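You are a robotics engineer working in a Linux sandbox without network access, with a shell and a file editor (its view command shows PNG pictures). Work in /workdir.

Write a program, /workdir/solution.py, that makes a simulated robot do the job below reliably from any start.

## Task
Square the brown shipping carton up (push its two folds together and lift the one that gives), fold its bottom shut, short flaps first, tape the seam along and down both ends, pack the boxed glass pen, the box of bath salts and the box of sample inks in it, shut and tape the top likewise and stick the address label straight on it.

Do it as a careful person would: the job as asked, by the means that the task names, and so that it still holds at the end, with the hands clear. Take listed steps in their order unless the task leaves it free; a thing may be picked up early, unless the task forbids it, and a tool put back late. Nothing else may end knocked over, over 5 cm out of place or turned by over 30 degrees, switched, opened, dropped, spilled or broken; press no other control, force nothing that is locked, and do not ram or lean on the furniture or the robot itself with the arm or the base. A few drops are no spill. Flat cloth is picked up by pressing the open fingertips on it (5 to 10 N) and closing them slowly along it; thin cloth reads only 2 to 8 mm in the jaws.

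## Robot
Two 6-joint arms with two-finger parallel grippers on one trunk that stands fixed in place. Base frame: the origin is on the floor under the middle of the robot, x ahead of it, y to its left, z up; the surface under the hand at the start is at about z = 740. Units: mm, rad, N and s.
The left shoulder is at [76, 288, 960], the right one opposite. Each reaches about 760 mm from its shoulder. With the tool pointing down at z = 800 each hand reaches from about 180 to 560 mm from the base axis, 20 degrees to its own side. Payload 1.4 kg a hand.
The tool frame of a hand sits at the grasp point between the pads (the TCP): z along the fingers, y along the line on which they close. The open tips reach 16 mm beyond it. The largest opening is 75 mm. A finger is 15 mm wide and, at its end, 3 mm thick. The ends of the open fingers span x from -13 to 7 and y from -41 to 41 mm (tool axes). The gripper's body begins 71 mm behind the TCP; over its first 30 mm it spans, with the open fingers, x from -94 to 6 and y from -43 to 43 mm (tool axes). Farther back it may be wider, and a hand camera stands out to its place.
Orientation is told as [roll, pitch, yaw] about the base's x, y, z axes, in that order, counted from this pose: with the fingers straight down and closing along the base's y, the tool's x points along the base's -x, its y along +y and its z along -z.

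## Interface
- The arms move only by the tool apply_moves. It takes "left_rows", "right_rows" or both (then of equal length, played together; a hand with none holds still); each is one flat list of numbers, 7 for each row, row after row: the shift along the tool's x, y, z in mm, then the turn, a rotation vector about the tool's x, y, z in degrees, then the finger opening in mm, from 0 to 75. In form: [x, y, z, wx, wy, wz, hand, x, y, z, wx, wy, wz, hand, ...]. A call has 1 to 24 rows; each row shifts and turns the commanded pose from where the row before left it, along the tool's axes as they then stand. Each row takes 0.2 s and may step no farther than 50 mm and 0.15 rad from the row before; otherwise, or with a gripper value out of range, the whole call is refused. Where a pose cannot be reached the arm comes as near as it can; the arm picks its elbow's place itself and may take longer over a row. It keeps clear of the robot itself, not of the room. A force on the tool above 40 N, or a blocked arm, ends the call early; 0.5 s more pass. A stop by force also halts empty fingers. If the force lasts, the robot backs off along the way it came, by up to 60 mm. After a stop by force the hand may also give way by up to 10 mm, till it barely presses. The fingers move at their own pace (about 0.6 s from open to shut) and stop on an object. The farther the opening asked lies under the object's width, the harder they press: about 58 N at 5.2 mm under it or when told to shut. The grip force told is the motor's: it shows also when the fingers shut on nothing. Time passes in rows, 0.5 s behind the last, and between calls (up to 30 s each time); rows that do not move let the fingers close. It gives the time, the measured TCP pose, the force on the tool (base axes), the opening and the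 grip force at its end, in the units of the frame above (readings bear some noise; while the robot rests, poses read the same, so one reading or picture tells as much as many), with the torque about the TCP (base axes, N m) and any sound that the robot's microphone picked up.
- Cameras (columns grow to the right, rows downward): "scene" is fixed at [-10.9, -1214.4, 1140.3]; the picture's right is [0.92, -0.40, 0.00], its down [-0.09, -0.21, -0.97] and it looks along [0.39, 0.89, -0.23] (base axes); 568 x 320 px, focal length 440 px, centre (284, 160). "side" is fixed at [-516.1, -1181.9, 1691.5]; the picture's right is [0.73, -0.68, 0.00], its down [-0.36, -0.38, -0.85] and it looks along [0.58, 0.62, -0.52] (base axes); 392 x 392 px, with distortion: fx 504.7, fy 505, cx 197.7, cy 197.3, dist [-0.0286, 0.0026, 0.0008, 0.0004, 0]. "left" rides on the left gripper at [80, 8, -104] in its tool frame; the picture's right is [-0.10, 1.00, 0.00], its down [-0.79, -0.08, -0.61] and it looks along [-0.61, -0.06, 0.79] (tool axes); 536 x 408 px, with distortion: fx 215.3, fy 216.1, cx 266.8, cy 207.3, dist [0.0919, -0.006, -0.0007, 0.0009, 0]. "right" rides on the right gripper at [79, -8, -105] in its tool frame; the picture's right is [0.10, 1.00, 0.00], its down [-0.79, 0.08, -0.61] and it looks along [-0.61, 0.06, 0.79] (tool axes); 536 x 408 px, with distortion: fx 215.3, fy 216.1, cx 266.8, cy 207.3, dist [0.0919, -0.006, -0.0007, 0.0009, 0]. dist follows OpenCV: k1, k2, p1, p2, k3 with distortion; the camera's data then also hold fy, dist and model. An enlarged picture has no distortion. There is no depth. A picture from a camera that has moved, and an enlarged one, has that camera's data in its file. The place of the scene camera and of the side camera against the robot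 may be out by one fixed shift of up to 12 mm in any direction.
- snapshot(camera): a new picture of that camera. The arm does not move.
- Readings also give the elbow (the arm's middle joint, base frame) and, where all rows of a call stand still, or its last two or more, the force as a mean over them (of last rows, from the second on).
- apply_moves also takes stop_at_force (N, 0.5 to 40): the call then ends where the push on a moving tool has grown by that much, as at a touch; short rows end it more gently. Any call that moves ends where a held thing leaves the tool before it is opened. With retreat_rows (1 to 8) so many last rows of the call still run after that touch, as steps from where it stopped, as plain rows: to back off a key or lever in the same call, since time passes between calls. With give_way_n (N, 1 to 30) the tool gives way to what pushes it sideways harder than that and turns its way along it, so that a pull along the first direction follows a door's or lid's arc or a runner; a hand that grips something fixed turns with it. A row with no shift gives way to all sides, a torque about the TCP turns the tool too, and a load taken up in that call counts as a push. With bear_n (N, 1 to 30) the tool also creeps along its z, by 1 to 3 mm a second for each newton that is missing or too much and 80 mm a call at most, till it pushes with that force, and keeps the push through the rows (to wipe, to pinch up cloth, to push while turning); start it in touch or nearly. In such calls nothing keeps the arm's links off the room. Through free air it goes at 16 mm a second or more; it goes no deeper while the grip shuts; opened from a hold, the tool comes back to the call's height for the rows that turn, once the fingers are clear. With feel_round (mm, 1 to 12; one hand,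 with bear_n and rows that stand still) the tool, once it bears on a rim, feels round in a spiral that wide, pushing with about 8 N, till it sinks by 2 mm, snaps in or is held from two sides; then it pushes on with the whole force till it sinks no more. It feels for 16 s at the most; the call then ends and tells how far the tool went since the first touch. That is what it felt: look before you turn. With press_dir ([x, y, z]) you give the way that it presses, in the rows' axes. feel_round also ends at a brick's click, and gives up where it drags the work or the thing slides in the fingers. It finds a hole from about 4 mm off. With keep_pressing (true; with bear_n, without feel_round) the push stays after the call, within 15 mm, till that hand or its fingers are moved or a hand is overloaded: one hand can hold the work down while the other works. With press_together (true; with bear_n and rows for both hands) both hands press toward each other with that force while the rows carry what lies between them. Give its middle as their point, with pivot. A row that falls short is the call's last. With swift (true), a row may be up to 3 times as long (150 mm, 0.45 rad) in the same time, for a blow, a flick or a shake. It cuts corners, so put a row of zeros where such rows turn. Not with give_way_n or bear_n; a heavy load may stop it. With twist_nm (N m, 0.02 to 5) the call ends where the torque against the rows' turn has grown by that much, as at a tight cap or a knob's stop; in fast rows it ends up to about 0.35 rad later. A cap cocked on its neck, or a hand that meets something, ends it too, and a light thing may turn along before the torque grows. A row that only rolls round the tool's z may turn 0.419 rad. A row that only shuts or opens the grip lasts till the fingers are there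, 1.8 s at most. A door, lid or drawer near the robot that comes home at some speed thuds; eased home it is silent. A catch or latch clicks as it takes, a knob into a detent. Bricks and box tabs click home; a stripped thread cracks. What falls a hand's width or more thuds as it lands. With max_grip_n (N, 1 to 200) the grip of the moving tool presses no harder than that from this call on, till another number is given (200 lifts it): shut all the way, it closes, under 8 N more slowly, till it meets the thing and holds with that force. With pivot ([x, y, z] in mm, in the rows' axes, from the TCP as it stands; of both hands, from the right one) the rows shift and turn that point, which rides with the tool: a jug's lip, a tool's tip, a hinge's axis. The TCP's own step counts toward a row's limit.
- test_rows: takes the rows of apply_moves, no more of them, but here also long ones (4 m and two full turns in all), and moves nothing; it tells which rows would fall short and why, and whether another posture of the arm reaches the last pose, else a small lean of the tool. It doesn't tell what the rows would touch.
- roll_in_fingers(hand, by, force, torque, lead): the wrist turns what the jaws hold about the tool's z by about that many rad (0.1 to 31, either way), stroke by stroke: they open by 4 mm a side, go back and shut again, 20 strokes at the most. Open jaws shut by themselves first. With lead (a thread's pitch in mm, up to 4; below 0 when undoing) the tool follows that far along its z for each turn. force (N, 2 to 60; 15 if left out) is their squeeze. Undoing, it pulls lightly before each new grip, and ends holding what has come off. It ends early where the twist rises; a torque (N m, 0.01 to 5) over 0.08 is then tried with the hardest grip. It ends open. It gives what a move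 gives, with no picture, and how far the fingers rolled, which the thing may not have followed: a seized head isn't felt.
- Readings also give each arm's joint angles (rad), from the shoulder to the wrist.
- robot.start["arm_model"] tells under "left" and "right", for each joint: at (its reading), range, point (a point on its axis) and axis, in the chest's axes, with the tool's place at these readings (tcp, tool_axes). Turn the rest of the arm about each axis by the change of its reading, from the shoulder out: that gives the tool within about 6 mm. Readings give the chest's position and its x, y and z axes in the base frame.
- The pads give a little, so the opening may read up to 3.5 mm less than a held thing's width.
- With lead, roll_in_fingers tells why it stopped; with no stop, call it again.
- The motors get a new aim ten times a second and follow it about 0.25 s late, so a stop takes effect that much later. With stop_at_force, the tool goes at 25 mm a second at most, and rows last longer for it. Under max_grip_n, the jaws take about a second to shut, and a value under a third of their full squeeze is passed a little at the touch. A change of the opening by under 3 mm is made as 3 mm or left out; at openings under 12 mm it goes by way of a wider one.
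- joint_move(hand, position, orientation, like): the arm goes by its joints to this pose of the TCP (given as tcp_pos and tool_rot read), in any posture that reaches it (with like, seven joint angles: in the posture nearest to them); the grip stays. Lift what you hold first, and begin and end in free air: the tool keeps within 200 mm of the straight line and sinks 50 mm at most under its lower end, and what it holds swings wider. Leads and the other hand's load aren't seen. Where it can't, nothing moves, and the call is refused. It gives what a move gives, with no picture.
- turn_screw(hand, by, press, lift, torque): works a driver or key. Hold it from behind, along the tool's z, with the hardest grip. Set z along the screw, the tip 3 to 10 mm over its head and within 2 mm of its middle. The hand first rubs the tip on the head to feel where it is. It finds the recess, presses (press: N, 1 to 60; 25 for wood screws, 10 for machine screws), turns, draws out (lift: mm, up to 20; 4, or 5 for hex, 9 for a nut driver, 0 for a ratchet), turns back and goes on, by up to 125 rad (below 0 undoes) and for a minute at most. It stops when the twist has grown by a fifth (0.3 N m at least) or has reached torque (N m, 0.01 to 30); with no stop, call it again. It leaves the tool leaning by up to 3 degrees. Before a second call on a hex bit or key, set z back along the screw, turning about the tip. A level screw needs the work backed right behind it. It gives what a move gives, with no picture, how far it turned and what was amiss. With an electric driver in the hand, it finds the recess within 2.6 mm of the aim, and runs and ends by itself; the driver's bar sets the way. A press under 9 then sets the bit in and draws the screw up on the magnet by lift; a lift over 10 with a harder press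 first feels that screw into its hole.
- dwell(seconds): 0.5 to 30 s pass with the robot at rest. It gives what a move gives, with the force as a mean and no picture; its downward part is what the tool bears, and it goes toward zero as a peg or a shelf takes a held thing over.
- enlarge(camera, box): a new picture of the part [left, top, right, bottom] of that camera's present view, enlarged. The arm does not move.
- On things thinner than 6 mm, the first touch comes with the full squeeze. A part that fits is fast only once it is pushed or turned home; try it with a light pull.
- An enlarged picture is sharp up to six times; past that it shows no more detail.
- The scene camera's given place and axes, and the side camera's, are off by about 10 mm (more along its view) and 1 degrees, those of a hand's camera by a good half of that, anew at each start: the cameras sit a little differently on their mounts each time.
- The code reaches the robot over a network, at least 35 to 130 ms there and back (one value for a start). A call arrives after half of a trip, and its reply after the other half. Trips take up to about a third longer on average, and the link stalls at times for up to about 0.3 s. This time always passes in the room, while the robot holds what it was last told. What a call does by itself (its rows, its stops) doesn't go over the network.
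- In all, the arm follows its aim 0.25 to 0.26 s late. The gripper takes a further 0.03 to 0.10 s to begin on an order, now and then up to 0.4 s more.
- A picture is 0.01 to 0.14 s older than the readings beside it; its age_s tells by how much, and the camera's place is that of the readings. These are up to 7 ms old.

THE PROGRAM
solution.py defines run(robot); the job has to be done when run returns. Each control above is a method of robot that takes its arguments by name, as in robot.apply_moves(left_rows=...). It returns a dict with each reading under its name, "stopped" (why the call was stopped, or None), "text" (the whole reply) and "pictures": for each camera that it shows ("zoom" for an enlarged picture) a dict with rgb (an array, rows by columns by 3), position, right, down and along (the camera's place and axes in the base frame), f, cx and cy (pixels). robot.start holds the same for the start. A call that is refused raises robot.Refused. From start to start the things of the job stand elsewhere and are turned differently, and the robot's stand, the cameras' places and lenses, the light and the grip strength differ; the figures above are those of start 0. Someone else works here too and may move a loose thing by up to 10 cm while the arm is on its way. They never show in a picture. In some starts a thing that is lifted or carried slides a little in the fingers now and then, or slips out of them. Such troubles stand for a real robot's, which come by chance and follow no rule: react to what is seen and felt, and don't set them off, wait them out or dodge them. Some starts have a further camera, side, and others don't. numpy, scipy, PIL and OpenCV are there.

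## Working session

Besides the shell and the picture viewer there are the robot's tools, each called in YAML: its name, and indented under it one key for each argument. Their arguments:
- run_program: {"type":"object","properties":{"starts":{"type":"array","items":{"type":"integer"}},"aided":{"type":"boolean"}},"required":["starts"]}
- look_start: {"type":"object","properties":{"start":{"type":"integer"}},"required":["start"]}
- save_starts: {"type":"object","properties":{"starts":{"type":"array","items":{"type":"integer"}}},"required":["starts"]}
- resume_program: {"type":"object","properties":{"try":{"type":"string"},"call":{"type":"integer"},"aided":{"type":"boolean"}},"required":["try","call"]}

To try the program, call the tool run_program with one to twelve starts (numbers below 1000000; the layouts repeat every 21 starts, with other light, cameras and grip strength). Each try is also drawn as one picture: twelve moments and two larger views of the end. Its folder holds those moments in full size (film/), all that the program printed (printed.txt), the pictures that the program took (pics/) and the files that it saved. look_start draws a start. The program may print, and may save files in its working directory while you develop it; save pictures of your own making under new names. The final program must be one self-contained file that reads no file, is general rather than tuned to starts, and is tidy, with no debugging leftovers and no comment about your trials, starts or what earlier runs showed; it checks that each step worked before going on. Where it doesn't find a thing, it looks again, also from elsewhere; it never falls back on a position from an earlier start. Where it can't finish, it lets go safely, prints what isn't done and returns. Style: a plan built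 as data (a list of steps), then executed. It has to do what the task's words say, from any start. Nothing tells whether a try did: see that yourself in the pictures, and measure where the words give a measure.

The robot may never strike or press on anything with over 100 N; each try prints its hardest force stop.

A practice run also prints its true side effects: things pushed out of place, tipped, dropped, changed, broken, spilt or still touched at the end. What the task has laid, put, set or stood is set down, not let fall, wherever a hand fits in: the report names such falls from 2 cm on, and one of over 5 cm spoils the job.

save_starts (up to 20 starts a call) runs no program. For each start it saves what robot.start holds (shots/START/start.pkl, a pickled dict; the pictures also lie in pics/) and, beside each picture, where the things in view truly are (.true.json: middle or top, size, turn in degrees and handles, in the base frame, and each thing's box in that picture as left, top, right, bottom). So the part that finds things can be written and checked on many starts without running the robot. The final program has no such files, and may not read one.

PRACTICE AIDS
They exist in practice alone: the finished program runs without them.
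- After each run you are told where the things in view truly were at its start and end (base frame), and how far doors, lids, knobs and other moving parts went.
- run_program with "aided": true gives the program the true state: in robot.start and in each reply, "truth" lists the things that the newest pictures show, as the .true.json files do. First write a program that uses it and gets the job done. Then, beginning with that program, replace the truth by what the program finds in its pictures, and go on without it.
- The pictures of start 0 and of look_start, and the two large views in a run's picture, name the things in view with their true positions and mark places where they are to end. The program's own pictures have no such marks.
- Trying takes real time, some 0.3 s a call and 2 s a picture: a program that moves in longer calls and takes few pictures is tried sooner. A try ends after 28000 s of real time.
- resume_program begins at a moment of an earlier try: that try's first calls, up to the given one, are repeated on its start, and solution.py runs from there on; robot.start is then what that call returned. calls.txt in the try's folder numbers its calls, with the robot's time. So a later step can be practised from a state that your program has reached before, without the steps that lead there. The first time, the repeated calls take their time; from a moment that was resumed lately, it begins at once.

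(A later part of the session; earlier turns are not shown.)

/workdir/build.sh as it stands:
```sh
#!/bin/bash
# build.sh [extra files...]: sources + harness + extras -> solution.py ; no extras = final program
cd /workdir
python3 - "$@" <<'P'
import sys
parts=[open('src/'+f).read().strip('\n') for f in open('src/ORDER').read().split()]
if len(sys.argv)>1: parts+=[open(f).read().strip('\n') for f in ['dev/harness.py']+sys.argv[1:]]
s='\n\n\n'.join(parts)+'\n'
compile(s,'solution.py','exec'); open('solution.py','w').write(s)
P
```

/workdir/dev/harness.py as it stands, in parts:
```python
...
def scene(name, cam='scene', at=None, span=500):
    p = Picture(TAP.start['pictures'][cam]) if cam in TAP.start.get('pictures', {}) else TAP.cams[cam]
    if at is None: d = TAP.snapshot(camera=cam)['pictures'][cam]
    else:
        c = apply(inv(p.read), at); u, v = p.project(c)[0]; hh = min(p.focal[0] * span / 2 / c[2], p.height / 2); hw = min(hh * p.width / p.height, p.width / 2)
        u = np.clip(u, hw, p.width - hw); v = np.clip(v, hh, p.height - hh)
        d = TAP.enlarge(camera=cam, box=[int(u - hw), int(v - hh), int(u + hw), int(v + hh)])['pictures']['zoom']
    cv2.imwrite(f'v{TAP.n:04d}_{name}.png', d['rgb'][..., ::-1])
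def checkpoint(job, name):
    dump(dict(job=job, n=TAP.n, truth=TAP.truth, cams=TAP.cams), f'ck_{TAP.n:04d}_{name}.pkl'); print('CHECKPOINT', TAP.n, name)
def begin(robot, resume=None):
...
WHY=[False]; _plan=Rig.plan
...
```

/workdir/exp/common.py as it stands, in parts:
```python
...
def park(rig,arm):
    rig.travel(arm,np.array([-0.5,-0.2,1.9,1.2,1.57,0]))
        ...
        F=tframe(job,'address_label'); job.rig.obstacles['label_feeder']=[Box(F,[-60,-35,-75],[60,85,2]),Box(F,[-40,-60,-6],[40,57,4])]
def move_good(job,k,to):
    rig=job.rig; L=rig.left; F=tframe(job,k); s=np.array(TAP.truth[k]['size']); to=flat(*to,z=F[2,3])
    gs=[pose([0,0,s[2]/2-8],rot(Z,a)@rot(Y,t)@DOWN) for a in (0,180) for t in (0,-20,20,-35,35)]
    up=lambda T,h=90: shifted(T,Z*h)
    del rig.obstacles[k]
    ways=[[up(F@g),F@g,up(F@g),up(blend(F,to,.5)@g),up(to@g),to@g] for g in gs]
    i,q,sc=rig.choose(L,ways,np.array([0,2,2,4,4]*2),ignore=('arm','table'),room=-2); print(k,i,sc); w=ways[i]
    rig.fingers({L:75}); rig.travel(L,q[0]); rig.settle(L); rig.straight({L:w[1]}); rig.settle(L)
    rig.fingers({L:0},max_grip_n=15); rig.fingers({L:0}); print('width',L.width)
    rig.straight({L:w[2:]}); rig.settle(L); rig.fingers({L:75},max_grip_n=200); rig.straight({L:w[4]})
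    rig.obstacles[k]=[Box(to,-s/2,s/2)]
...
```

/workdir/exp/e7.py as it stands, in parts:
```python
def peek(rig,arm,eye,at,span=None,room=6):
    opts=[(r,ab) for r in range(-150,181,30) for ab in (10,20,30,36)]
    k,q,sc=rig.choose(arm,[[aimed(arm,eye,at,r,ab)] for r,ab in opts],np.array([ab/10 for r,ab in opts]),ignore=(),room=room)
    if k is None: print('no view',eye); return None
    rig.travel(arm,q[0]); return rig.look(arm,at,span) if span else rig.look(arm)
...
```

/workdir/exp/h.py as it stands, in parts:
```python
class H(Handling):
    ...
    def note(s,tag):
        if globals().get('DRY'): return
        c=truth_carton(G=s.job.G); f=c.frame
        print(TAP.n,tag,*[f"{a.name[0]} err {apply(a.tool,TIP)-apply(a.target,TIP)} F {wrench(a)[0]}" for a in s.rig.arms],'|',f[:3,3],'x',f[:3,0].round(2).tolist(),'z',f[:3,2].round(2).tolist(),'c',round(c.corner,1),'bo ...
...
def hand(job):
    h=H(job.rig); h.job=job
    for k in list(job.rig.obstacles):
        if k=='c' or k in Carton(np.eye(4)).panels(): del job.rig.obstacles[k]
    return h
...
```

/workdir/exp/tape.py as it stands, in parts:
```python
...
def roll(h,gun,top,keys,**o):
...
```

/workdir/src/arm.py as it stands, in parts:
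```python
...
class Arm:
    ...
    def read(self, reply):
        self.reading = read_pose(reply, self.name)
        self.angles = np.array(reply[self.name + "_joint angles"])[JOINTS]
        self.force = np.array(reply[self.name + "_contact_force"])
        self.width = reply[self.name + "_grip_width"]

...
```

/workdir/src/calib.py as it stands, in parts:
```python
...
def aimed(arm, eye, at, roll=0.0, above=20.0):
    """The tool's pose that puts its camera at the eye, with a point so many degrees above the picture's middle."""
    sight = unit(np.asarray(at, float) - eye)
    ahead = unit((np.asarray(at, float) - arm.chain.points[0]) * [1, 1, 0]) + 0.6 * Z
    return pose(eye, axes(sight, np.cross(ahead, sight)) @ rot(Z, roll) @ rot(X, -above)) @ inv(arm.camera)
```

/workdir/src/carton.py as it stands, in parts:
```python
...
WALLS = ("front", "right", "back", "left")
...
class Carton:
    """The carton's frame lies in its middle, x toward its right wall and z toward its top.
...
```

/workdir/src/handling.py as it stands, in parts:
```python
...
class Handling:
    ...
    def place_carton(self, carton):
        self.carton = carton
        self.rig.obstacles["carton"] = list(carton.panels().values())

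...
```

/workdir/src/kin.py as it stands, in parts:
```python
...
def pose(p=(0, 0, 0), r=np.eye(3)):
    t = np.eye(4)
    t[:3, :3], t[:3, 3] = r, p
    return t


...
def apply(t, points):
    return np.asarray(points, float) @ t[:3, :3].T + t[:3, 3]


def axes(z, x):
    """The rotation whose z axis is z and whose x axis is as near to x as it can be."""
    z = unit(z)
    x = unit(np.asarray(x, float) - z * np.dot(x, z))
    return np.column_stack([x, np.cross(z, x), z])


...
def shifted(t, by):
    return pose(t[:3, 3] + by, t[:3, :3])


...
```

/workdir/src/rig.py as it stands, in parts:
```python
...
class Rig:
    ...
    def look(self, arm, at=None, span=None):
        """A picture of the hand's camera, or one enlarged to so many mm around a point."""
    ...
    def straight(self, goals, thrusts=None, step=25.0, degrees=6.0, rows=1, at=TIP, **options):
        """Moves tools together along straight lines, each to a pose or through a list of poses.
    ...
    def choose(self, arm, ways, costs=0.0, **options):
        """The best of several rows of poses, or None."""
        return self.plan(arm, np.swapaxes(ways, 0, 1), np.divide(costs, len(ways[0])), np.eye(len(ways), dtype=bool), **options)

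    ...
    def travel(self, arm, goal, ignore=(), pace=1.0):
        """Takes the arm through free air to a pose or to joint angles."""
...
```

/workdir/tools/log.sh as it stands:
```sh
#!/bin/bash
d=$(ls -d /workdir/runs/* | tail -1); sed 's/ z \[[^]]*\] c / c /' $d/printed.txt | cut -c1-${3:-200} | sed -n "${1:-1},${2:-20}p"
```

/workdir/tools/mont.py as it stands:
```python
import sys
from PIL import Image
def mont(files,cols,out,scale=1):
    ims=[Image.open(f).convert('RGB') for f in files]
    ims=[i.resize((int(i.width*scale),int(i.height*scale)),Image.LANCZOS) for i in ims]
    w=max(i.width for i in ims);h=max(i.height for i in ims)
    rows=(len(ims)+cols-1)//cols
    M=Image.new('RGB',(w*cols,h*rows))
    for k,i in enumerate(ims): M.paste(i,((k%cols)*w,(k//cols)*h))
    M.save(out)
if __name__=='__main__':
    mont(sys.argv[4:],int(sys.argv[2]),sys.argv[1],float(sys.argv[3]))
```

View /tmp/m.png

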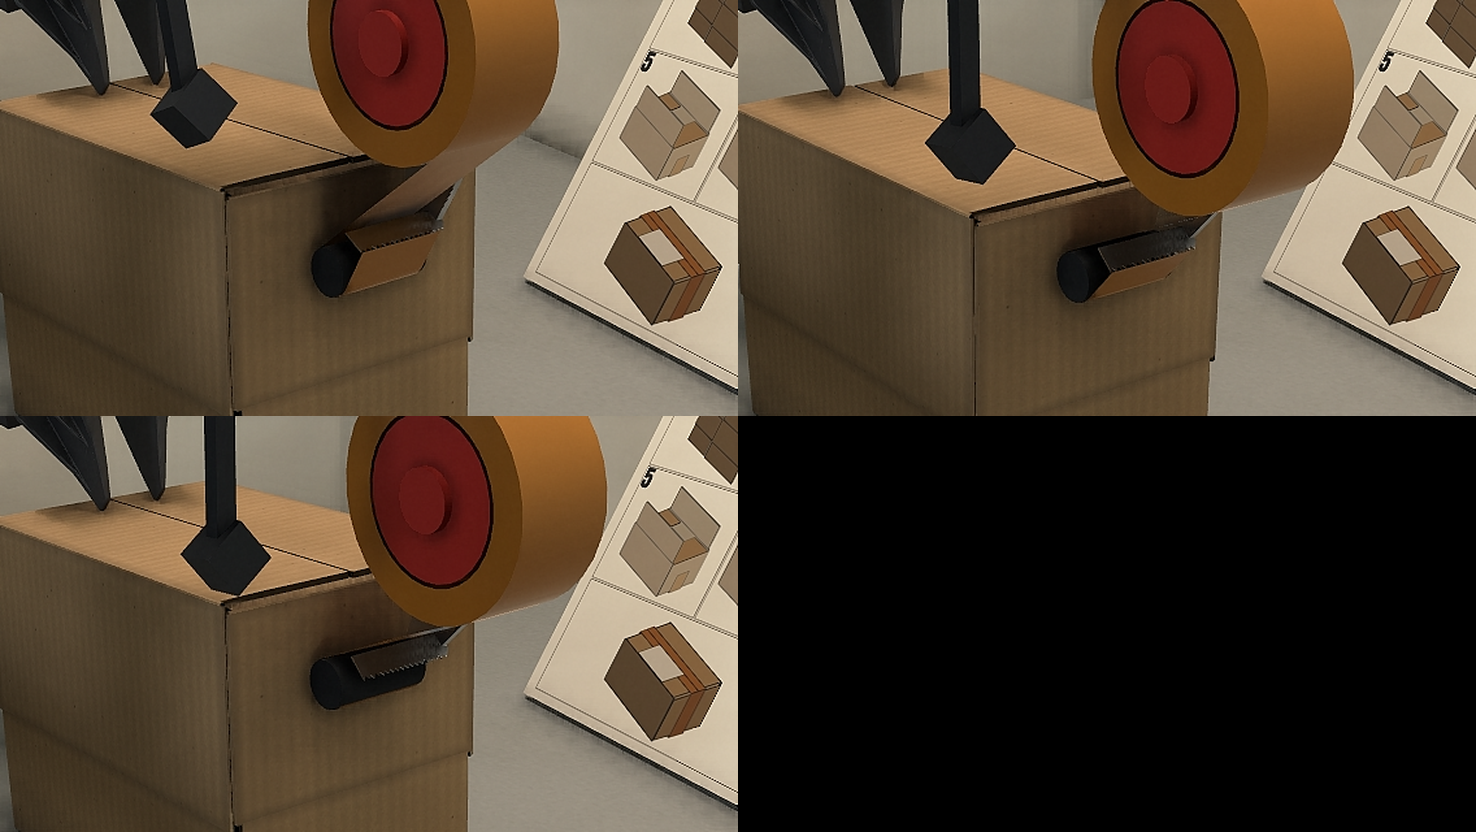

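```bash
cd /workdir; cat > exp/e24.py <<'E'
def run(robot):
    WHY[0]=True
    job=begin(robot,'039*/ck_0311*'); rig=job.rig; L,R=rig.arms; h=hand(job); dry=globals().get('DRY'); gun=job.gun
    top=job.top; h.place_carton(Carton(top@pose([0,0,-57.25],axes(-Z,X)),90,{(w,e):90*(e<0) for w in WALLS for e in (1,-1)}))
    roll(h,gun,top,[(130.5,-20,90,-3,0),(130.5,-5,90,-3,0)],step=5)
    roll(h,gun,top,[(128,3,88,-2.3,-2),(122,9.5,85,-2,-3),(112,12,82,0,-4)],rows=2); scene('tape',at=apply(top,[110,0,-20]),span=200)
    roll(h,gun,top,[(60,12,75,0,-5)])
    roll(h,gun,top,[(0,12,75,0,-5)])
    rig.straight({L:[L.target,shifted(L.target,30*Z),shifted(L.target,top[:3,:3]@[-120,0,40])]},rows=3); h.note('left off'); park(rig,L)
    roll(h,gun,top,[(-50,12,65,0,-5)])
    roll(h,gun,top,[(-108,12,45,0,-4)]); scene('tape',at=apply(top,[0,0,0]),span=350)
    checkpoint(job,'edge')
    eye=apply(top,[-330,150,20]); 
    roll(h,gun,top,[(-122,9.5,42,0,-1),(-128,3,40,0,0),(-130.5,-5,40,0,0)],rows=2)
    roll(h,gun,top,[(-130.5,-30,40,0,0)],step=5)
    roll(h,gun,top,[(-130.5,-55,40,0,0)],step=5); scene('tape',at=apply(top,[-80,0,0]),span=350)
    checkpoint(job,'down')
    for a in (50,60,70,80):
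        roll(h,gun,top,[(-130.5-(a-40)*0.9,-55,a,0,0)],degrees=3)
    scene('tape',at=apply(top,[-80,0,0]),span=350)
    checkpoint(job,'cut')
E
./build.sh exp/common.py exp/h.py exp/tape.py exp/e24.py && python3 tools/dry.py 4 | tail -2
```

```text
CHECKPOINT 330 cut
dry ok: robot s 28 cpu s 0
```

resume_program:
  try: "039_start4"
  call: 311
  aided: true

```text
start 4: the program ran to its end; ended at 722 s after 19 calls; force stops 0; side effects: po gun is still touched; picture: runs/040_start4/film.png
truly, at the start (base frame, mm): brown shipping carton middle [353.0, -154.0, 742.0], turned -77.0 degrees; boxed glass pen middle [313.0, 116.0, 756.0], turned 73.0 degrees; brown shipping carton inside top [305.0, -165.0, 818.0], turned -77.0 degrees; box of bath salts middle [478.0, 219.0, 760.0], turned -14.0 degrees; box of sample inks middle [436.0, 91.0, 762.0], turned -161.0 degrees; address label middle [581.0, 65.0, 815.0], turned -85.0 degrees; brown shipping carton left wall middle [344.0, -115.0, 748.0], turned to 2.0 degrees (shut 90.0, open 0.0); brown shipping carton front bottom flap middle [262.0, -175.0, 742.0], turned to 0.0 degrees (shut 90.0, open 0.0); brown shipping carton back wall middle [386.0, -301.0, 751.0], turned to 178.0 degrees (shut 90.0, open 0.0); brown shipping carton left bottom flap middle [257.0, -135.0, 748.0], turned to 0.0 degrees (shut 90.0, open 0.0); brown shipping carton back bottom flap middle [295.0, -321.0, 751.0], turned to 0.0 degrees (shut 90.0, open 0.0); brown shipping carton front top flap middle [445.0, -134.0, 742.0], turned to 0.0 degrees (shut 90.0, open 0.0); brown shipping carton left top flap middle [432.0, -95.0, 748.0], turned to 0.0 degrees (shut 90.0, open 0.0); brown shipping carton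 right wall middle [395.0, -340.0, 744.0], turned to 2.0 degrees (shut 90.0, open 0.0); brown shipping carton back top flap middle [478.0, -280.0, 751.0], turned to 0.0 degrees (shut 90.0, open 0.0); brown shipping carton right bottom flap middle [307.0, -359.0, 744.0], turned to -0.0 degrees (shut 90.0, open 0.0)
truly, at the end (base frame, mm): brown shipping carton middle [279.0, 102.0, 871.0], turned -88.0 degrees; boxed glass pen middle [295.0, 323.0, 756.0], turned 79.0 degrees; brown shipping carton inside top [356.0, 104.0, 921.0], turned -88.0 degrees; box of bath salts middle [502.0, 368.0, 760.0], turned -1.0 degrees; box of sample inks middle [412.0, 321.0, 762.0], turned -151.0 degrees; address label middle [581.0, 65.0, 815.0], turned -85.0 degrees; red tape gun middle [390.0, -45.0, 1021.0], turned -81.0 degrees; brown shipping carton right bottom flap middle [358.0, 28.0, 924.0], turned to 88.2 degrees (shut 90.0, open 0.0); brown shipping carton back bottom flap middle [402.0, 110.0, 950.0], turned to 53.3 degrees (shut 90.0, open 0.0); brown shipping carton front bottom flap middle [310.0, 103.0, 950.0], turned to 53.0 degrees (shut 90.0, open 0.0); brown shipping carton right wall middle [360.0, -11.0, 871.0], turned to 91.3 degrees (shut 90.0, open 0.0); brown shipping carton back wall middle [433.0, 111.0, 871.0], turned to 88.7 degrees (shut 90.0, open 0.0); brown shipping carton left wall middle [352.0, 223.0, 871.0], turned to 91.3 degrees (shut 90.0, open 0.0); brown shipping carton left bottom flap middle [354.0, 185.0, 924.0], turned to 88.3 degrees (shut 90.0, open 0.0); brown shipping carton right top flap middle [360.0, -11.0, 782.0], turned to 0.0 degrees (shut 90.0, open 0.0); brown shipping carton left top flap middle [352.0, 222.0, 782.0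], turned to 0.7 degrees (shut 90.0, open 0.0)
truly, parts that move: brown shipping carton left wall turns from 90 (shut) to 0 (open) degrees: 2 at the start, 2 to 91.3 on the way, 91.3 at the end; brown shipping carton front bottom flap turns from 90 (shut) to 0 (open) degrees: 0 at the start, 0 to 90.3 on the way, 53 at the end; brown shipping carton back wall turns from 90 (shut) to 0 (open) degrees: 178 at the start, 88.7 to 178 on the way, 88.7 at the end; brown shipping carton left bottom flap turns from 90 (shut) to 0 (open) degrees: 0 at the start, 0 to 90 on the way, 88.3 at the end; brown shipping carton back bottom flap turns from 90 (shut) to 0 (open) degrees: 0 at the start, 0 to 90.3 on the way, 53.3 at the end; brown shipping carton front top flap turns from 90 (shut) to 0 (open) degrees: 0 at the start, 0 to 1.3 on the way, 0.2 at the end; brown shipping carton left top flap turns from 90 (shut) to 0 (open) degrees: 0 at the start, 0 to 0.8 on the way, 0.7 at the end; brown shipping carton right wall turns from 90 (shut) to 0 (open) degrees: 2 at the start, 2 to 91.3 on the way, 91.3 at the end
   carton [-20.5  -9.  -48. ] yaw -6.0 [90.3 90.  90.3 90. ] [0.8 0.  0.1 0.8]
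317 left off l err [-1.3 -0.4 -0.2] F [-0.6  1.   0.7] r err [ -6.1  -8.2 -45.6] F [1.3 1.3 3.8] | [397.5 -64.4 871.4] x [-0.02, -1.0, -0.0] z [-0.0, 0.0, -1.0] c 90.2 bot [53 88 55 88] top [0 0 0 1]
319 (-50, 12, 65, 0, -5) roller [-38.5 -21.1 -18.4] alpha 61.5 c [-62.4  -6.  129.3] true [-62.1  -6.4 129.4] a 61.2 F [ 1.9 -1.3 -2.4] w 21.8
     carton [-182.9    1.9  -57.2] yaw -7.2 [53.2 87.9 53.1 88.3] [0.2 0.  1.2 0.7]
320 (-108, 12, 45, 0, -4) roller [-105.7   -7.8   -5.6] alpha 44.6 c [-171.9   -2.   129.3] true [-171.5   -2.5  128.4] a 44.2 F [ 5.7 -2.4 -2.9] w 21.8
     carton [-260.5   -0.1  -57.2] yaw -4.2 [53.2 87.9 53.1 88.3] [0.2 0.  1.2 0.7]
CHECKPOINT 321 edge
322 (-130.5, -5, 40, 0, 0) roller [-124.    -2.2   -1.5] alpha 39.0 c [-203.3   -0.6  126.3] true [-201.5   -1.   126.4] a 38.5 F [ 1.2  1.2 -0.7] w 21.8
     carton [-271.4   -6.9  -57.2] yaw -6.6 [53.2 87.8 53.2 88.2] [0.2 0.  1.1 0.7]
323 (-130.5, -30, 40, 0, 0) roller [-124.2   -0.9  -18.4] alpha 38.9 c [-203.7   -0.6  109.3] true [-201.6   -2.   109.4] a 38.0 F [ 0.6  1.2 -0.2] w 21.8
     carton [-278.9  -13.   -57.3] yaw -8.7 [53.1 87.8 58.2 88.2] [0.2 0.  1.  0.7]
  >> 324  ['heard: snap']
324 (-130.5, -55, 40, 0, 0) roller [-122.1   -1.5  -38.6] alpha 38.5 c [-202.4   -1.4   88.5] true [-199.6   -2.2   88.4] a 38.0 F [-0.6  1.2  1.4] w 21.8
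     carton [-287.1  -16.1  -57.2] yaw -6.7 [53.1 88.3 73.7 89. ] [0.2 0.  0.7 0.7]
CHECKPOINT 325 down
326 (-139.5, -55, 50, 0, 0) roller [-135.8   -0.2  -47.8] alpha 49.2 c [-191.1   -1.1   92. ] true [-189.6   -2.4   91.4] a 48.8 F [-5.1  2.1 -2.3] w 21.8
     carton [-292.3  -19.5  -57.3] yaw -5.2 [53.1 88.2 72.7 89. ] [0.2 0.  0.7 0.7]
327 (-148.5, -55, 60, 0, 0) roller [-145.9    0.3  -50.6] alpha 59.5 c [-175.2   -0.8   96.9] true [-174.4   -2.2   96.4] a 59.1 F [-4.4  1.  -3.2] w 21.8
     carton [-292.4  -19.4  -57.2] yaw -5.2 [53.  88.2 67.3 88.8] [0.2 0.  0.7 0.7]
328 (-157.5, -55, 70, 0, 0) roller [-155.8   -1.2  -52.9] alpha 69.5 c [-159.1   -1.3   97.4] true [-159.4   -3.    96.4] a 69.1 F [-3.8  2.4 -5.5] w 21.8
     carton [-295.3  -19.7  -57.3] yaw -5.0 [53.  88.2 56.8 88.4] [0.2 0.  0.7 0.7]
329 (-166.5, -55, 80, 0, 0) roller [-162.7   -2.5  -56.7] alpha 78.8 c [-141.6   -1.4   92.2] true [-141.3   -3.1   91.4] a 78.1 F [-5.9  2.6 -4.7] w 21.8
     carton [-295.4  -19.1  -57.2] yaw -4.7 [53.  88.2 53.3 88.3] [0.2 0.  0.7 0.7]
CHECKPOINT 330 cut
```

```bash
cd /workdir && tools/log.sh 1 16; python3 tools/mont.py /tmp/m.png 2 1.3 runs/040_start4/v*.png
```

```text
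312 (130.5, -5, 90, -3, 0) roller [119.4  -3.2  -6.5] alpha 91.7 c [173.1  -0.9 133.9] true [174.9  -3.1 134.4] a 91.9 F [ 1.6 -0.4 -7. ] w 21.8
     carton [ -8.7   0.8 -51. ] yaw 0.3 [90.3 90.  90.2 90. ] [1.3 0.  0.1 0.8]
313 (112, 12, 82, 0, -4) roller [120.  -19.5 -13.4] alpha 81.1 c [147.1  -6.7 134. ] true [148.   -9.  133.4] a 81.4 F [ 0.2 -1.  -6.4] w 21.8
     carton [ -8.6   0.7 -51. ] yaw 0.2 [90.3 90.  90.2 90. ] [1.3 0.  0.1 0.8]
315 (60, 12, 75, 0, -5) roller [115.4 -33.7 -16.8] alpha 66.3 c [104.1 -12.6 131.7] true [107.  -15.2 131.4] a 65.7 F [ 9.5  1.2 -1.3] w 22.0
     carton [-10.5  -0.6 -50.2] yaw -0.6 [90.3 90.  90.3 90. ] [1.3 0.  0.1 0.8]
316 (0, 12, 75, 0, -5) roller [ 99.1 -50.6 -14. ] alpha 60.6 c [ 73.5 -22.7 131.6] true [ 77.5 -25.8 132.4] a 59.3 F [13.6 -2.8 -2. ] w 22.0
     carton [-20.5  -9.  -48. ] yaw -6.0 [90.3 90.  90.3 90. ] [0.8 0.  0.1 0.8]
317 left off l err [-1.3 -0.4 -0.2] F [-0.6  1.   0.7] r err [ -6.1  -8.2 -45.6] F [1.3 1.3 3.8] | [397.5 -64.4 871.4] x [-0.02, -1.0, -0.0] c 90.2 bot [53 88 55 88] top [0 0 0 1]
319 (-50, 12, 65, 0, -5) roller [-38.5 -21.1 -18.4] alpha 61.5 c [-62.4  -6.  129.3] true [-62.1  -6.4 129.4] a 61.2 F [ 1.9 -1.3 -2.4] w 21.8
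     carton [-182.9    1.9  -57.2] yaw -7.2 [53.2 87.9 53.1 88.3] [0.2 0.  1.2 0.7]
320 (-108, 12, 45, 0, -4) roller [-105.7   -7.8   -5.6] alpha 44.6 c [-171.9   -2.   129.3] true [-171.5   -2.5  128.4] a 44.2 F [ 5.7 -2.4 -2.9] w 21.8
     carton [-260.5   -0.1  -57.2] yaw -4.2 [53.2 87.9 53.1 88.3] [0.2 0.  1.2 0.7]
CHECKPOINT 321 edge
322 (-130.5, -5, 40, 0, 0) roller [-124.    -2.2   -1.5] alpha 39.0 c [-203.3   -0.6  126.3] true [-201.5   -1.   126.4] a 38.5 F [ 1.2  1.2 -0.7] w 21.8
     carton [-271.4   -6.9  -57.2] yaw -6.6 [53.2 87.8 53.2 88.2] [0.2 0.  1.1 0.7]
```

View /tmp/m.png

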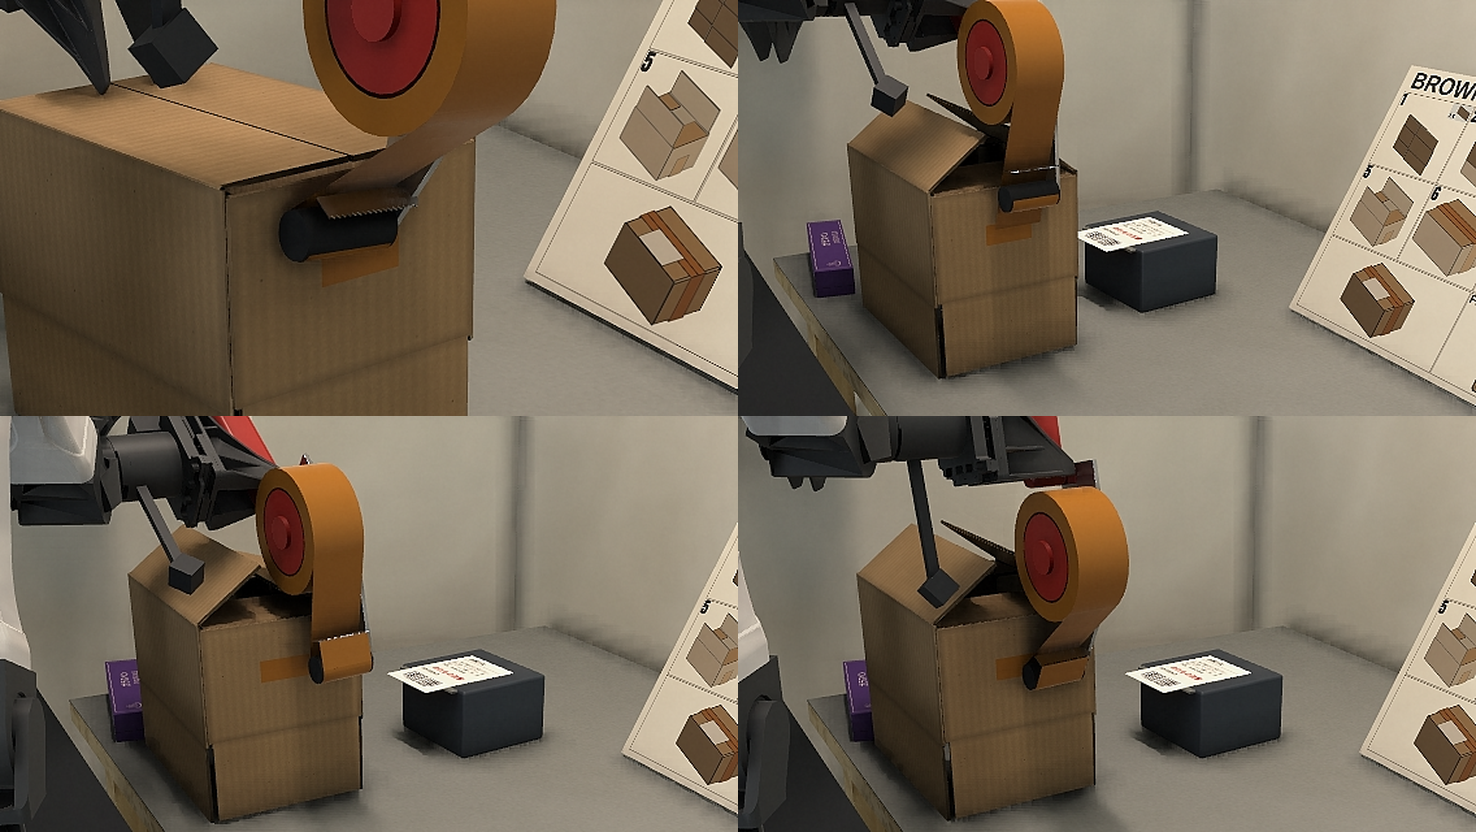

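```bash
cd /workdir; python3 - <<'E'
s=open('exp/h.py').read()
s+='''def peek(rig,arm,eye,at,span=None,room=8,name=None):
    opts=[(r,ab) for r in range(-150,181,30) for ab in (10,20,30,36)]
    w=rig.choose(arm,[[aimed(arm,eye,at,r,ab)] for r,ab in opts],np.array([ab/10+abs(r)/90 for r,ab in opts]),room=room)
    if w is None: print('no view',eye); return None
    rig.travel(arm,w.qs[0]); return snap(rig,arm,at,span,name)
def snap(rig,arm,at,span,name):
    p=rig.look(arm,at,span) if span else rig.look(arm)
    if name: cv2.imwrite(f'v{TAP.n:04d}_{name}.png',p.rgb[...,::-1].astype(np.uint8))
    return p
'''
open('exp/h.py','w').write(s)
s=open('exp/common.py').read()
s=s[:s.index('def move_good')]
open('exp/common.py','w').write(s)
E
cat > exp/e25.py <<'E'
def run(robot):
    WHY[0]=True
    job=begin(robot,'038*/ck_0296*'); rig=job.rig; L,R=rig.arms; h=hand(job); dry=globals().get('DRY'); gun=job.gun
    top=job.top; h.place_carton(Carton(top@pose([0,0,-57.25],axes(-Z,X)),90,{(w,e):90*(e<0) for w in WALLS for e in (1,-1)}))
    roll(h,gun,top,[(8,12,75,0,-5)])
    rig.straight({L:[L.target,shifted(L.target,30*Z),shifted(L.target,top[:3,:3]@[-120,0,40])]},rows=3); h.note('left off'); park(rig,L)
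    for u,F in ((-12,4),(-32,3),(-52,2),(-72,1)):
        roll(h,gun,top,[(u+20,12,70,0,-F),(u,12,70,0,-F)],step=5)
    scene('tape',at=apply(top,[0,0,0]),span=250)
    roll(h,gun,top,[(-80,22,70,0,0),(-140,22,60,0,0)],step=8)
    scene('tape',at=apply(top,[-40,0,0]),span=250)
    roll(h,gun,top,[(-145,-50,45,0,0)],step=8)
    peek(rig,L,apply(top,[-190,170,40]),apply(top,[-118,0,-20]),200,name='span')
    checkpoint(job,'span')
    for a in (55,65,75,85):
        roll(h,gun,top,[(-145-(a-45)*0.6,-55,a,0,0)],degrees=3)
        if any('snap' in e for e in TAP.heard): break
    snap(rig,L,apply(top,[-118,0,-20]),200,'cut'); scene('tape',at=apply(top,[-40,0,0]),span=250)
    checkpoint(job,'cut')
E
./build.sh exp/common.py exp/h.py exp/tape.py exp/e25.py && python3 tools/dry.py 4 | grep -v roller
```

```text
  no plan left 1 layers: 0:reach(-29)
no view [555.1  34.  968.6]
CHECKPOINT 307 span
CHECKPOINT 313 cut
dry ok: robot s 24 cpu s 0
```

```bash
cd /workdir && sed -i 's/apply(top,\[-190,170,40\])/apply(top,[-300,-20,30])/' exp/e25.py && python3 - <<'E'
s=open('exp/h.py').read()
s=s.replace("""    w=rig.choose(arm,[[aimed(arm,eye,at,r,ab)] for r,ab in opts],np.array([ab/10+abs(r)/90 for r,ab in opts]),room=room)
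""","""    offs=np.vstack([[0,0,0],np.random.default_rng(0).normal(0,45,(20,3))])
    w=rig.choose(arm,[[aimed(arm,eye+o,at,r,ab)] for r,ab in opts for o in offs],np.array([ab/10+abs(r)/90+np.linalg.norm(o)/20 for r,ab in opts for o in offs]),room=room)
""")
open('exp/h.py','w').write(s)
E
./build.sh exp/common.py exp/h.py exp/tape.py exp/e25.py && python3 tools/dry.py 4 | grep -v roller
```

```text
CHECKPOINT 309 span
CHECKPOINT 315 cut
dry ok: robot s 28 cpu s 0
```

resume_program:
  try: "038_start4"
  call: 296
  aided: true

```text
start 4: the program ran to its end; ended at 698 s after 16 calls; force stops 0; side effects: po gun is still touched; picture: runs/041_start4/film.png
truly, at the start (base frame, mm): brown shipping carton middle [353.0, -154.0, 742.0], turned -77.0 degrees; boxed glass pen middle [313.0, 116.0, 756.0], turned 73.0 degrees; brown shipping carton inside top [305.0, -165.0, 818.0], turned -77.0 degrees; box of bath salts middle [478.0, 219.0, 760.0], turned -14.0 degrees; box of sample inks middle [436.0, 91.0, 762.0], turned -161.0 degrees; address label middle [581.0, 65.0, 815.0], turned -85.0 degrees; brown shipping carton left wall middle [344.0, -115.0, 748.0], turned to 2.0 degrees (shut 90.0, open 0.0); brown shipping carton front bottom flap middle [262.0, -175.0, 742.0], turned to 0.0 degrees (shut 90.0, open 0.0); brown shipping carton back wall middle [386.0, -301.0, 751.0], turned to 178.0 degrees (shut 90.0, open 0.0); brown shipping carton left bottom flap middle [257.0, -135.0, 748.0], turned to 0.0 degrees (shut 90.0, open 0.0); brown shipping carton back bottom flap middle [295.0, -321.0, 751.0], turned to 0.0 degrees (shut 90.0, open 0.0); brown shipping carton front top flap middle [445.0, -134.0, 742.0], turned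 to 0.0 degrees (shut 90.0, open 0.0); brown shipping carton left top flap middle [432.0, -95.0, 748.0], turned to 0.0 degrees (shut 90.0, open 0.0); brown shipping carton right wall middle [395.0, -340.0, 744.0], turned to 2.0 degrees (shut 90.0, open 0.0); brown shipping carton back top flap middle [478.0, -280.0, 751.0], turned to 0.0 degrees (shut 90.0, open 0.0); brown shipping carton right bottom flap middle [307.0, -359.0, 744.0], turned to -0.0 degrees (shut 90.0, open 0.0)
truly, at the end (base frame, mm): brown shipping carton middle [333.0, -193.0, 871.0], turned -83.0 degrees; boxed glass pen middle [295.0, 322.0, 756.0], turned 79.0 degrees; brown shipping carton inside top [410.0, -184.0, 921.0], turned -83.0 degrees; box of bath salts middle [502.0, 368.0, 760.0], turned -1.0 degrees; box of sample inks middle [412.0, 321.0, 762.0], turned -151.0 degrees; address label middle [581.0, 65.0, 815.0], turned -85.0 degrees; red tape gun middle [384.0, 5.0, 1015.0], turned -83.0 degrees; brown shipping carton left wall middle [396.0, -69.0, 871.0], turned to 89.3 degrees (shut 90.0, open 0.0); brown shipping carton left bottom flap middle [400.0, -107.0, 923.0], turned to 90.0 degrees (shut 90.0, open 0.0); brown shipping carton left top flap middle [396.0, -69.0, 782.0], turned to 0.8 degrees (shut 90.0, open 0.0); brown shipping carton back bottom flap middle [448.0, -181.0, 927.0], turned to 90.3 degrees (shut 90.0, open 0.0); brown shipping carton back wall middle [486.0, -177.0, 871.0], turned to 90.7 degrees (shut 90.0, open 0.0); label feeder middle [607.0, 67.0, 777.0], turned -85.0 degrees; brown shipping carton front bottom flap middle [371.0, -188.0, 927.0], turned to 90.3 degrees (shut 90.0, open 0.0); brown shipping carton back top flap middle [486.0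, -177.0, 778.0], turned to 0.2 degrees (shut 90.0, open 0.0); brown shipping carton front top flap middle [334.0, -193.0, 778.0], turned to 1.3 degrees (shut 90.0, open 0.0)
truly, parts that move: brown shipping carton left wall turns from 90 (shut) to 0 (open) degrees: 2 at the start, 2 to 89.3 on the way, 89.3 at the end; brown shipping carton front bottom flap turns from 90 (shut) to 0 (open) degrees: 0 at the start, 0 to 90.3 on the way, 90.3 at the end; brown shipping carton back wall turns from 90 (shut) to 0 (open) degrees: 178 at the start, 90.7 to 178 on the way, 90.7 at the end; brown shipping carton left bottom flap turns from 90 (shut) to 0 (open) degrees: 0 at the start, 0 to 90 on the way, 90 at the end; brown shipping carton back bottom flap turns from 90 (shut) to 0 (open) degrees: 0 at the start, 0 to 90.3 on the way, 90.3 at the end; brown shipping carton front top flap turns from 90 (shut) to 0 (open) degrees: 0 at the start, 0 to 1.3 on the way, 1.3 at the end; brown shipping carton left top flap turns from 90 (shut) to 0 (open) degrees: 0 at the start, 0 to 0.8 on the way, 0.8 at the end; brown shipping carton right wall turns from 90 (shut) to 0 (open) degrees: 2 at the start, 2 to 89.3 on the way, 89.3 at the end
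297 (8, 12, 75, 0, -5) roller [ 8.2 -0.8 10.3] alpha 74.7 c [ 18.5   0.  160.3] true [ 18.1  -0.7 161.4] a 75.3 F [ 3.  -2.4 -1.5] w 21.8
     carton [ -0.2   0.1 -57.2] yaw 0.1 [90.3 90.  90.3 90. ] [1.3 0.  0.2 0.8]
298 left off l err [-0.9 -1.1 -0.9] F [-0.8  1.5  1.3] r err [ 0.2  0.5 -1. ] F [ 0.3 -0.1 -0.6] | [ 412.1 -176.8  871.3] x [0.13, -0.99, -0.0] z [-0.0, 0.0, -1.0] c 89.3 bot [90 90 90 90] top [1 0 0 1]
  >> 300  ['heard: rip']
300 (-12, 12, 70, 0, -4) roller [-6.  -0.7 10.9] alpha 69.1 c [-10.3   0.3 161.2] true [-10.1  -0.4 162.4] a 69.1 F [ 3.5 -1.4 -1.1] w 21.8
     carton [ -0.1   0.2 -57.3] yaw 0.1 [90.3 90.  90.3 90. ] [1.3 0.  0.2 0.8]
  >> 301  ['heard: rip']
301 (-32, 12, 70, 0, -3) roller [-26.7  -0.   11.7] alpha 69.1 c [-31.    0.4 162. ] true [-31.3  -0.9 162.4] a 69.7 F [ 4.9 -2.8 -2.5] w 21.8
     carton [ -0.1   0.2 -57.3] yaw 0.1 [90.3 90.  90.3 90. ] [1.3 0.  0.2 0.8]
302 (-52, 12, 70, 0, -2) roller [-48.4   0.1  12.5] alpha 69.4 c [-52.   -0.1 162.8] true [-51.5  -1.6 162.4] a 69.1 F [ 3.9 -2.8 -4.5] w 21.8
     carton [ -0.1   0.2 -57.3] yaw 0.1 [90.3 90.  90.3 90. ] [1.3 0.  0.2 0.8]
303 (-72, 12, 70, 0, -1) roller [-68.8   0.5  12.2] alpha 69.5 c [-72.2  -0.2 162.5] true [-71.6  -1.2 162.4] a 69.4 F [ 3.3 -1.3 -3.3] w 21.8
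     carton [ -0.1   0.2 -57.3] yaw 0.1 [90.3 90.  90.3 90. ] [1.3 0.  0.2 0.8]
  >> 305  ['heard: snap']
305 (-140, 22, 60, 0, 0) roller [-136.    -2.7   18.4] alpha 59.3 c [-165.9   -1.1  165.7] true [-166.4   -2.1  165.4] a 59.5 F [ 4.4 -2.4 -5.4] w 21.8
     carton [ -0.    0.2 -57.3] yaw 0.1 [90.3 90.  90.3 90. ] [1.3 0.  0.2 0.8]
307 (-145, -50, 45, 0, 0) roller [-139.8   -3.5  -53. ] alpha 44.2 c [-207.    -2.4   81.5] true [-205.7   -2.5   81.4] a 44.5 F [ 3.5 -1.9 -2.4] w 21.8
     carton [ -0.1   0.2 -57.2] yaw 0.0 [90.3 90.  90.3 90. ] [1.3 0.  0.2 0.8]
CHECKPOINT 309 span
310 (-151.0, -55, 55, 0, 0) roller [-150.5   -2.7  -58.3] alpha 54.5 c [-192.7   -1.9   86.1] true [-191.7   -3.2   86.4] a 54.4 F [-5.3  1.4 -5.7] w 21.8
     carton [ -0.1  -0.  -57.1] yaw -0.1 [90.3 90.  90.3 90. ] [1.3 0.  0.2 0.8]
CHECKPOINT 312 cut
```

```bash
cd /workdir && tools/log.sh 1 14; python3 tools/mont.py /tmp/m.png 3 1 runs/041_start4/v*.png
```

```text
297 (8, 12, 75, 0, -5) roller [ 8.2 -0.8 10.3] alpha 74.7 c [ 18.5   0.  160.3] true [ 18.1  -0.7 161.4] a 75.3 F [ 3.  -2.4 -1.5] w 21.8
     carton [ -0.2   0.1 -57.2] yaw 0.1 [90.3 90.  90.3 90. ] [1.3 0.  0.2 0.8]
298 left off l err [-0.9 -1.1 -0.9] F [-0.8  1.5  1.3] r err [ 0.2  0.5 -1. ] F [ 0.3 -0.1 -0.6] | [ 412.1 -176.8  871.3] x [0.13, -0.99, -0.0] c 89.3 bot [90 90 90 90] top [1 0 0 1]
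  >> 300  ['heard: rip']
300 (-12, 12, 70, 0, -4) roller [-6.  -0.7 10.9] alpha 69.1 c [-10.3   0.3 161.2] true [-10.1  -0.4 162.4] a 69.1 F [ 3.5 -1.4 -1.1] w 21.8
     carton [ -0.1   0.2 -57.3] yaw 0.1 [90.3 90.  90.3 90. ] [1.3 0.  0.2 0.8]
  >> 301  ['heard: rip']
301 (-32, 12, 70, 0, -3) roller [-26.7  -0.   11.7] alpha 69.1 c [-31.    0.4 162. ] true [-31.3  -0.9 162.4] a 69.7 F [ 4.9 -2.8 -2.5] w 21.8
     carton [ -0.1   0.2 -57.3] yaw 0.1 [90.3 90.  90.3 90. ] [1.3 0.  0.2 0.8]
302 (-52, 12, 70, 0, -2) roller [-48.4   0.1  12.5] alpha 69.4 c [-52.   -0.1 162.8] true [-51.5  -1.6 162.4] a 69.1 F [ 3.9 -2.8 -4.5] w 21.8
     carton [ -0.1   0.2 -57.3] yaw 0.1 [90.3 90.  90.3 90. ] [1.3 0.  0.2 0.8]
303 (-72, 12, 70, 0, -1) roller [-68.8   0.5  12.2] alpha 69.5 c [-72.2  -0.2 162.5] true [-71.6  -1.2 162.4] a 69.4 F [ 3.3 -1.3 -3.3] w 21.8
     carton [ -0.1   0.2 -57.3] yaw 0.1 [90.3 90.  90.3 90. ] [1.3 0.  0.2 0.8]
  >> 305  ['heard: snap']
```

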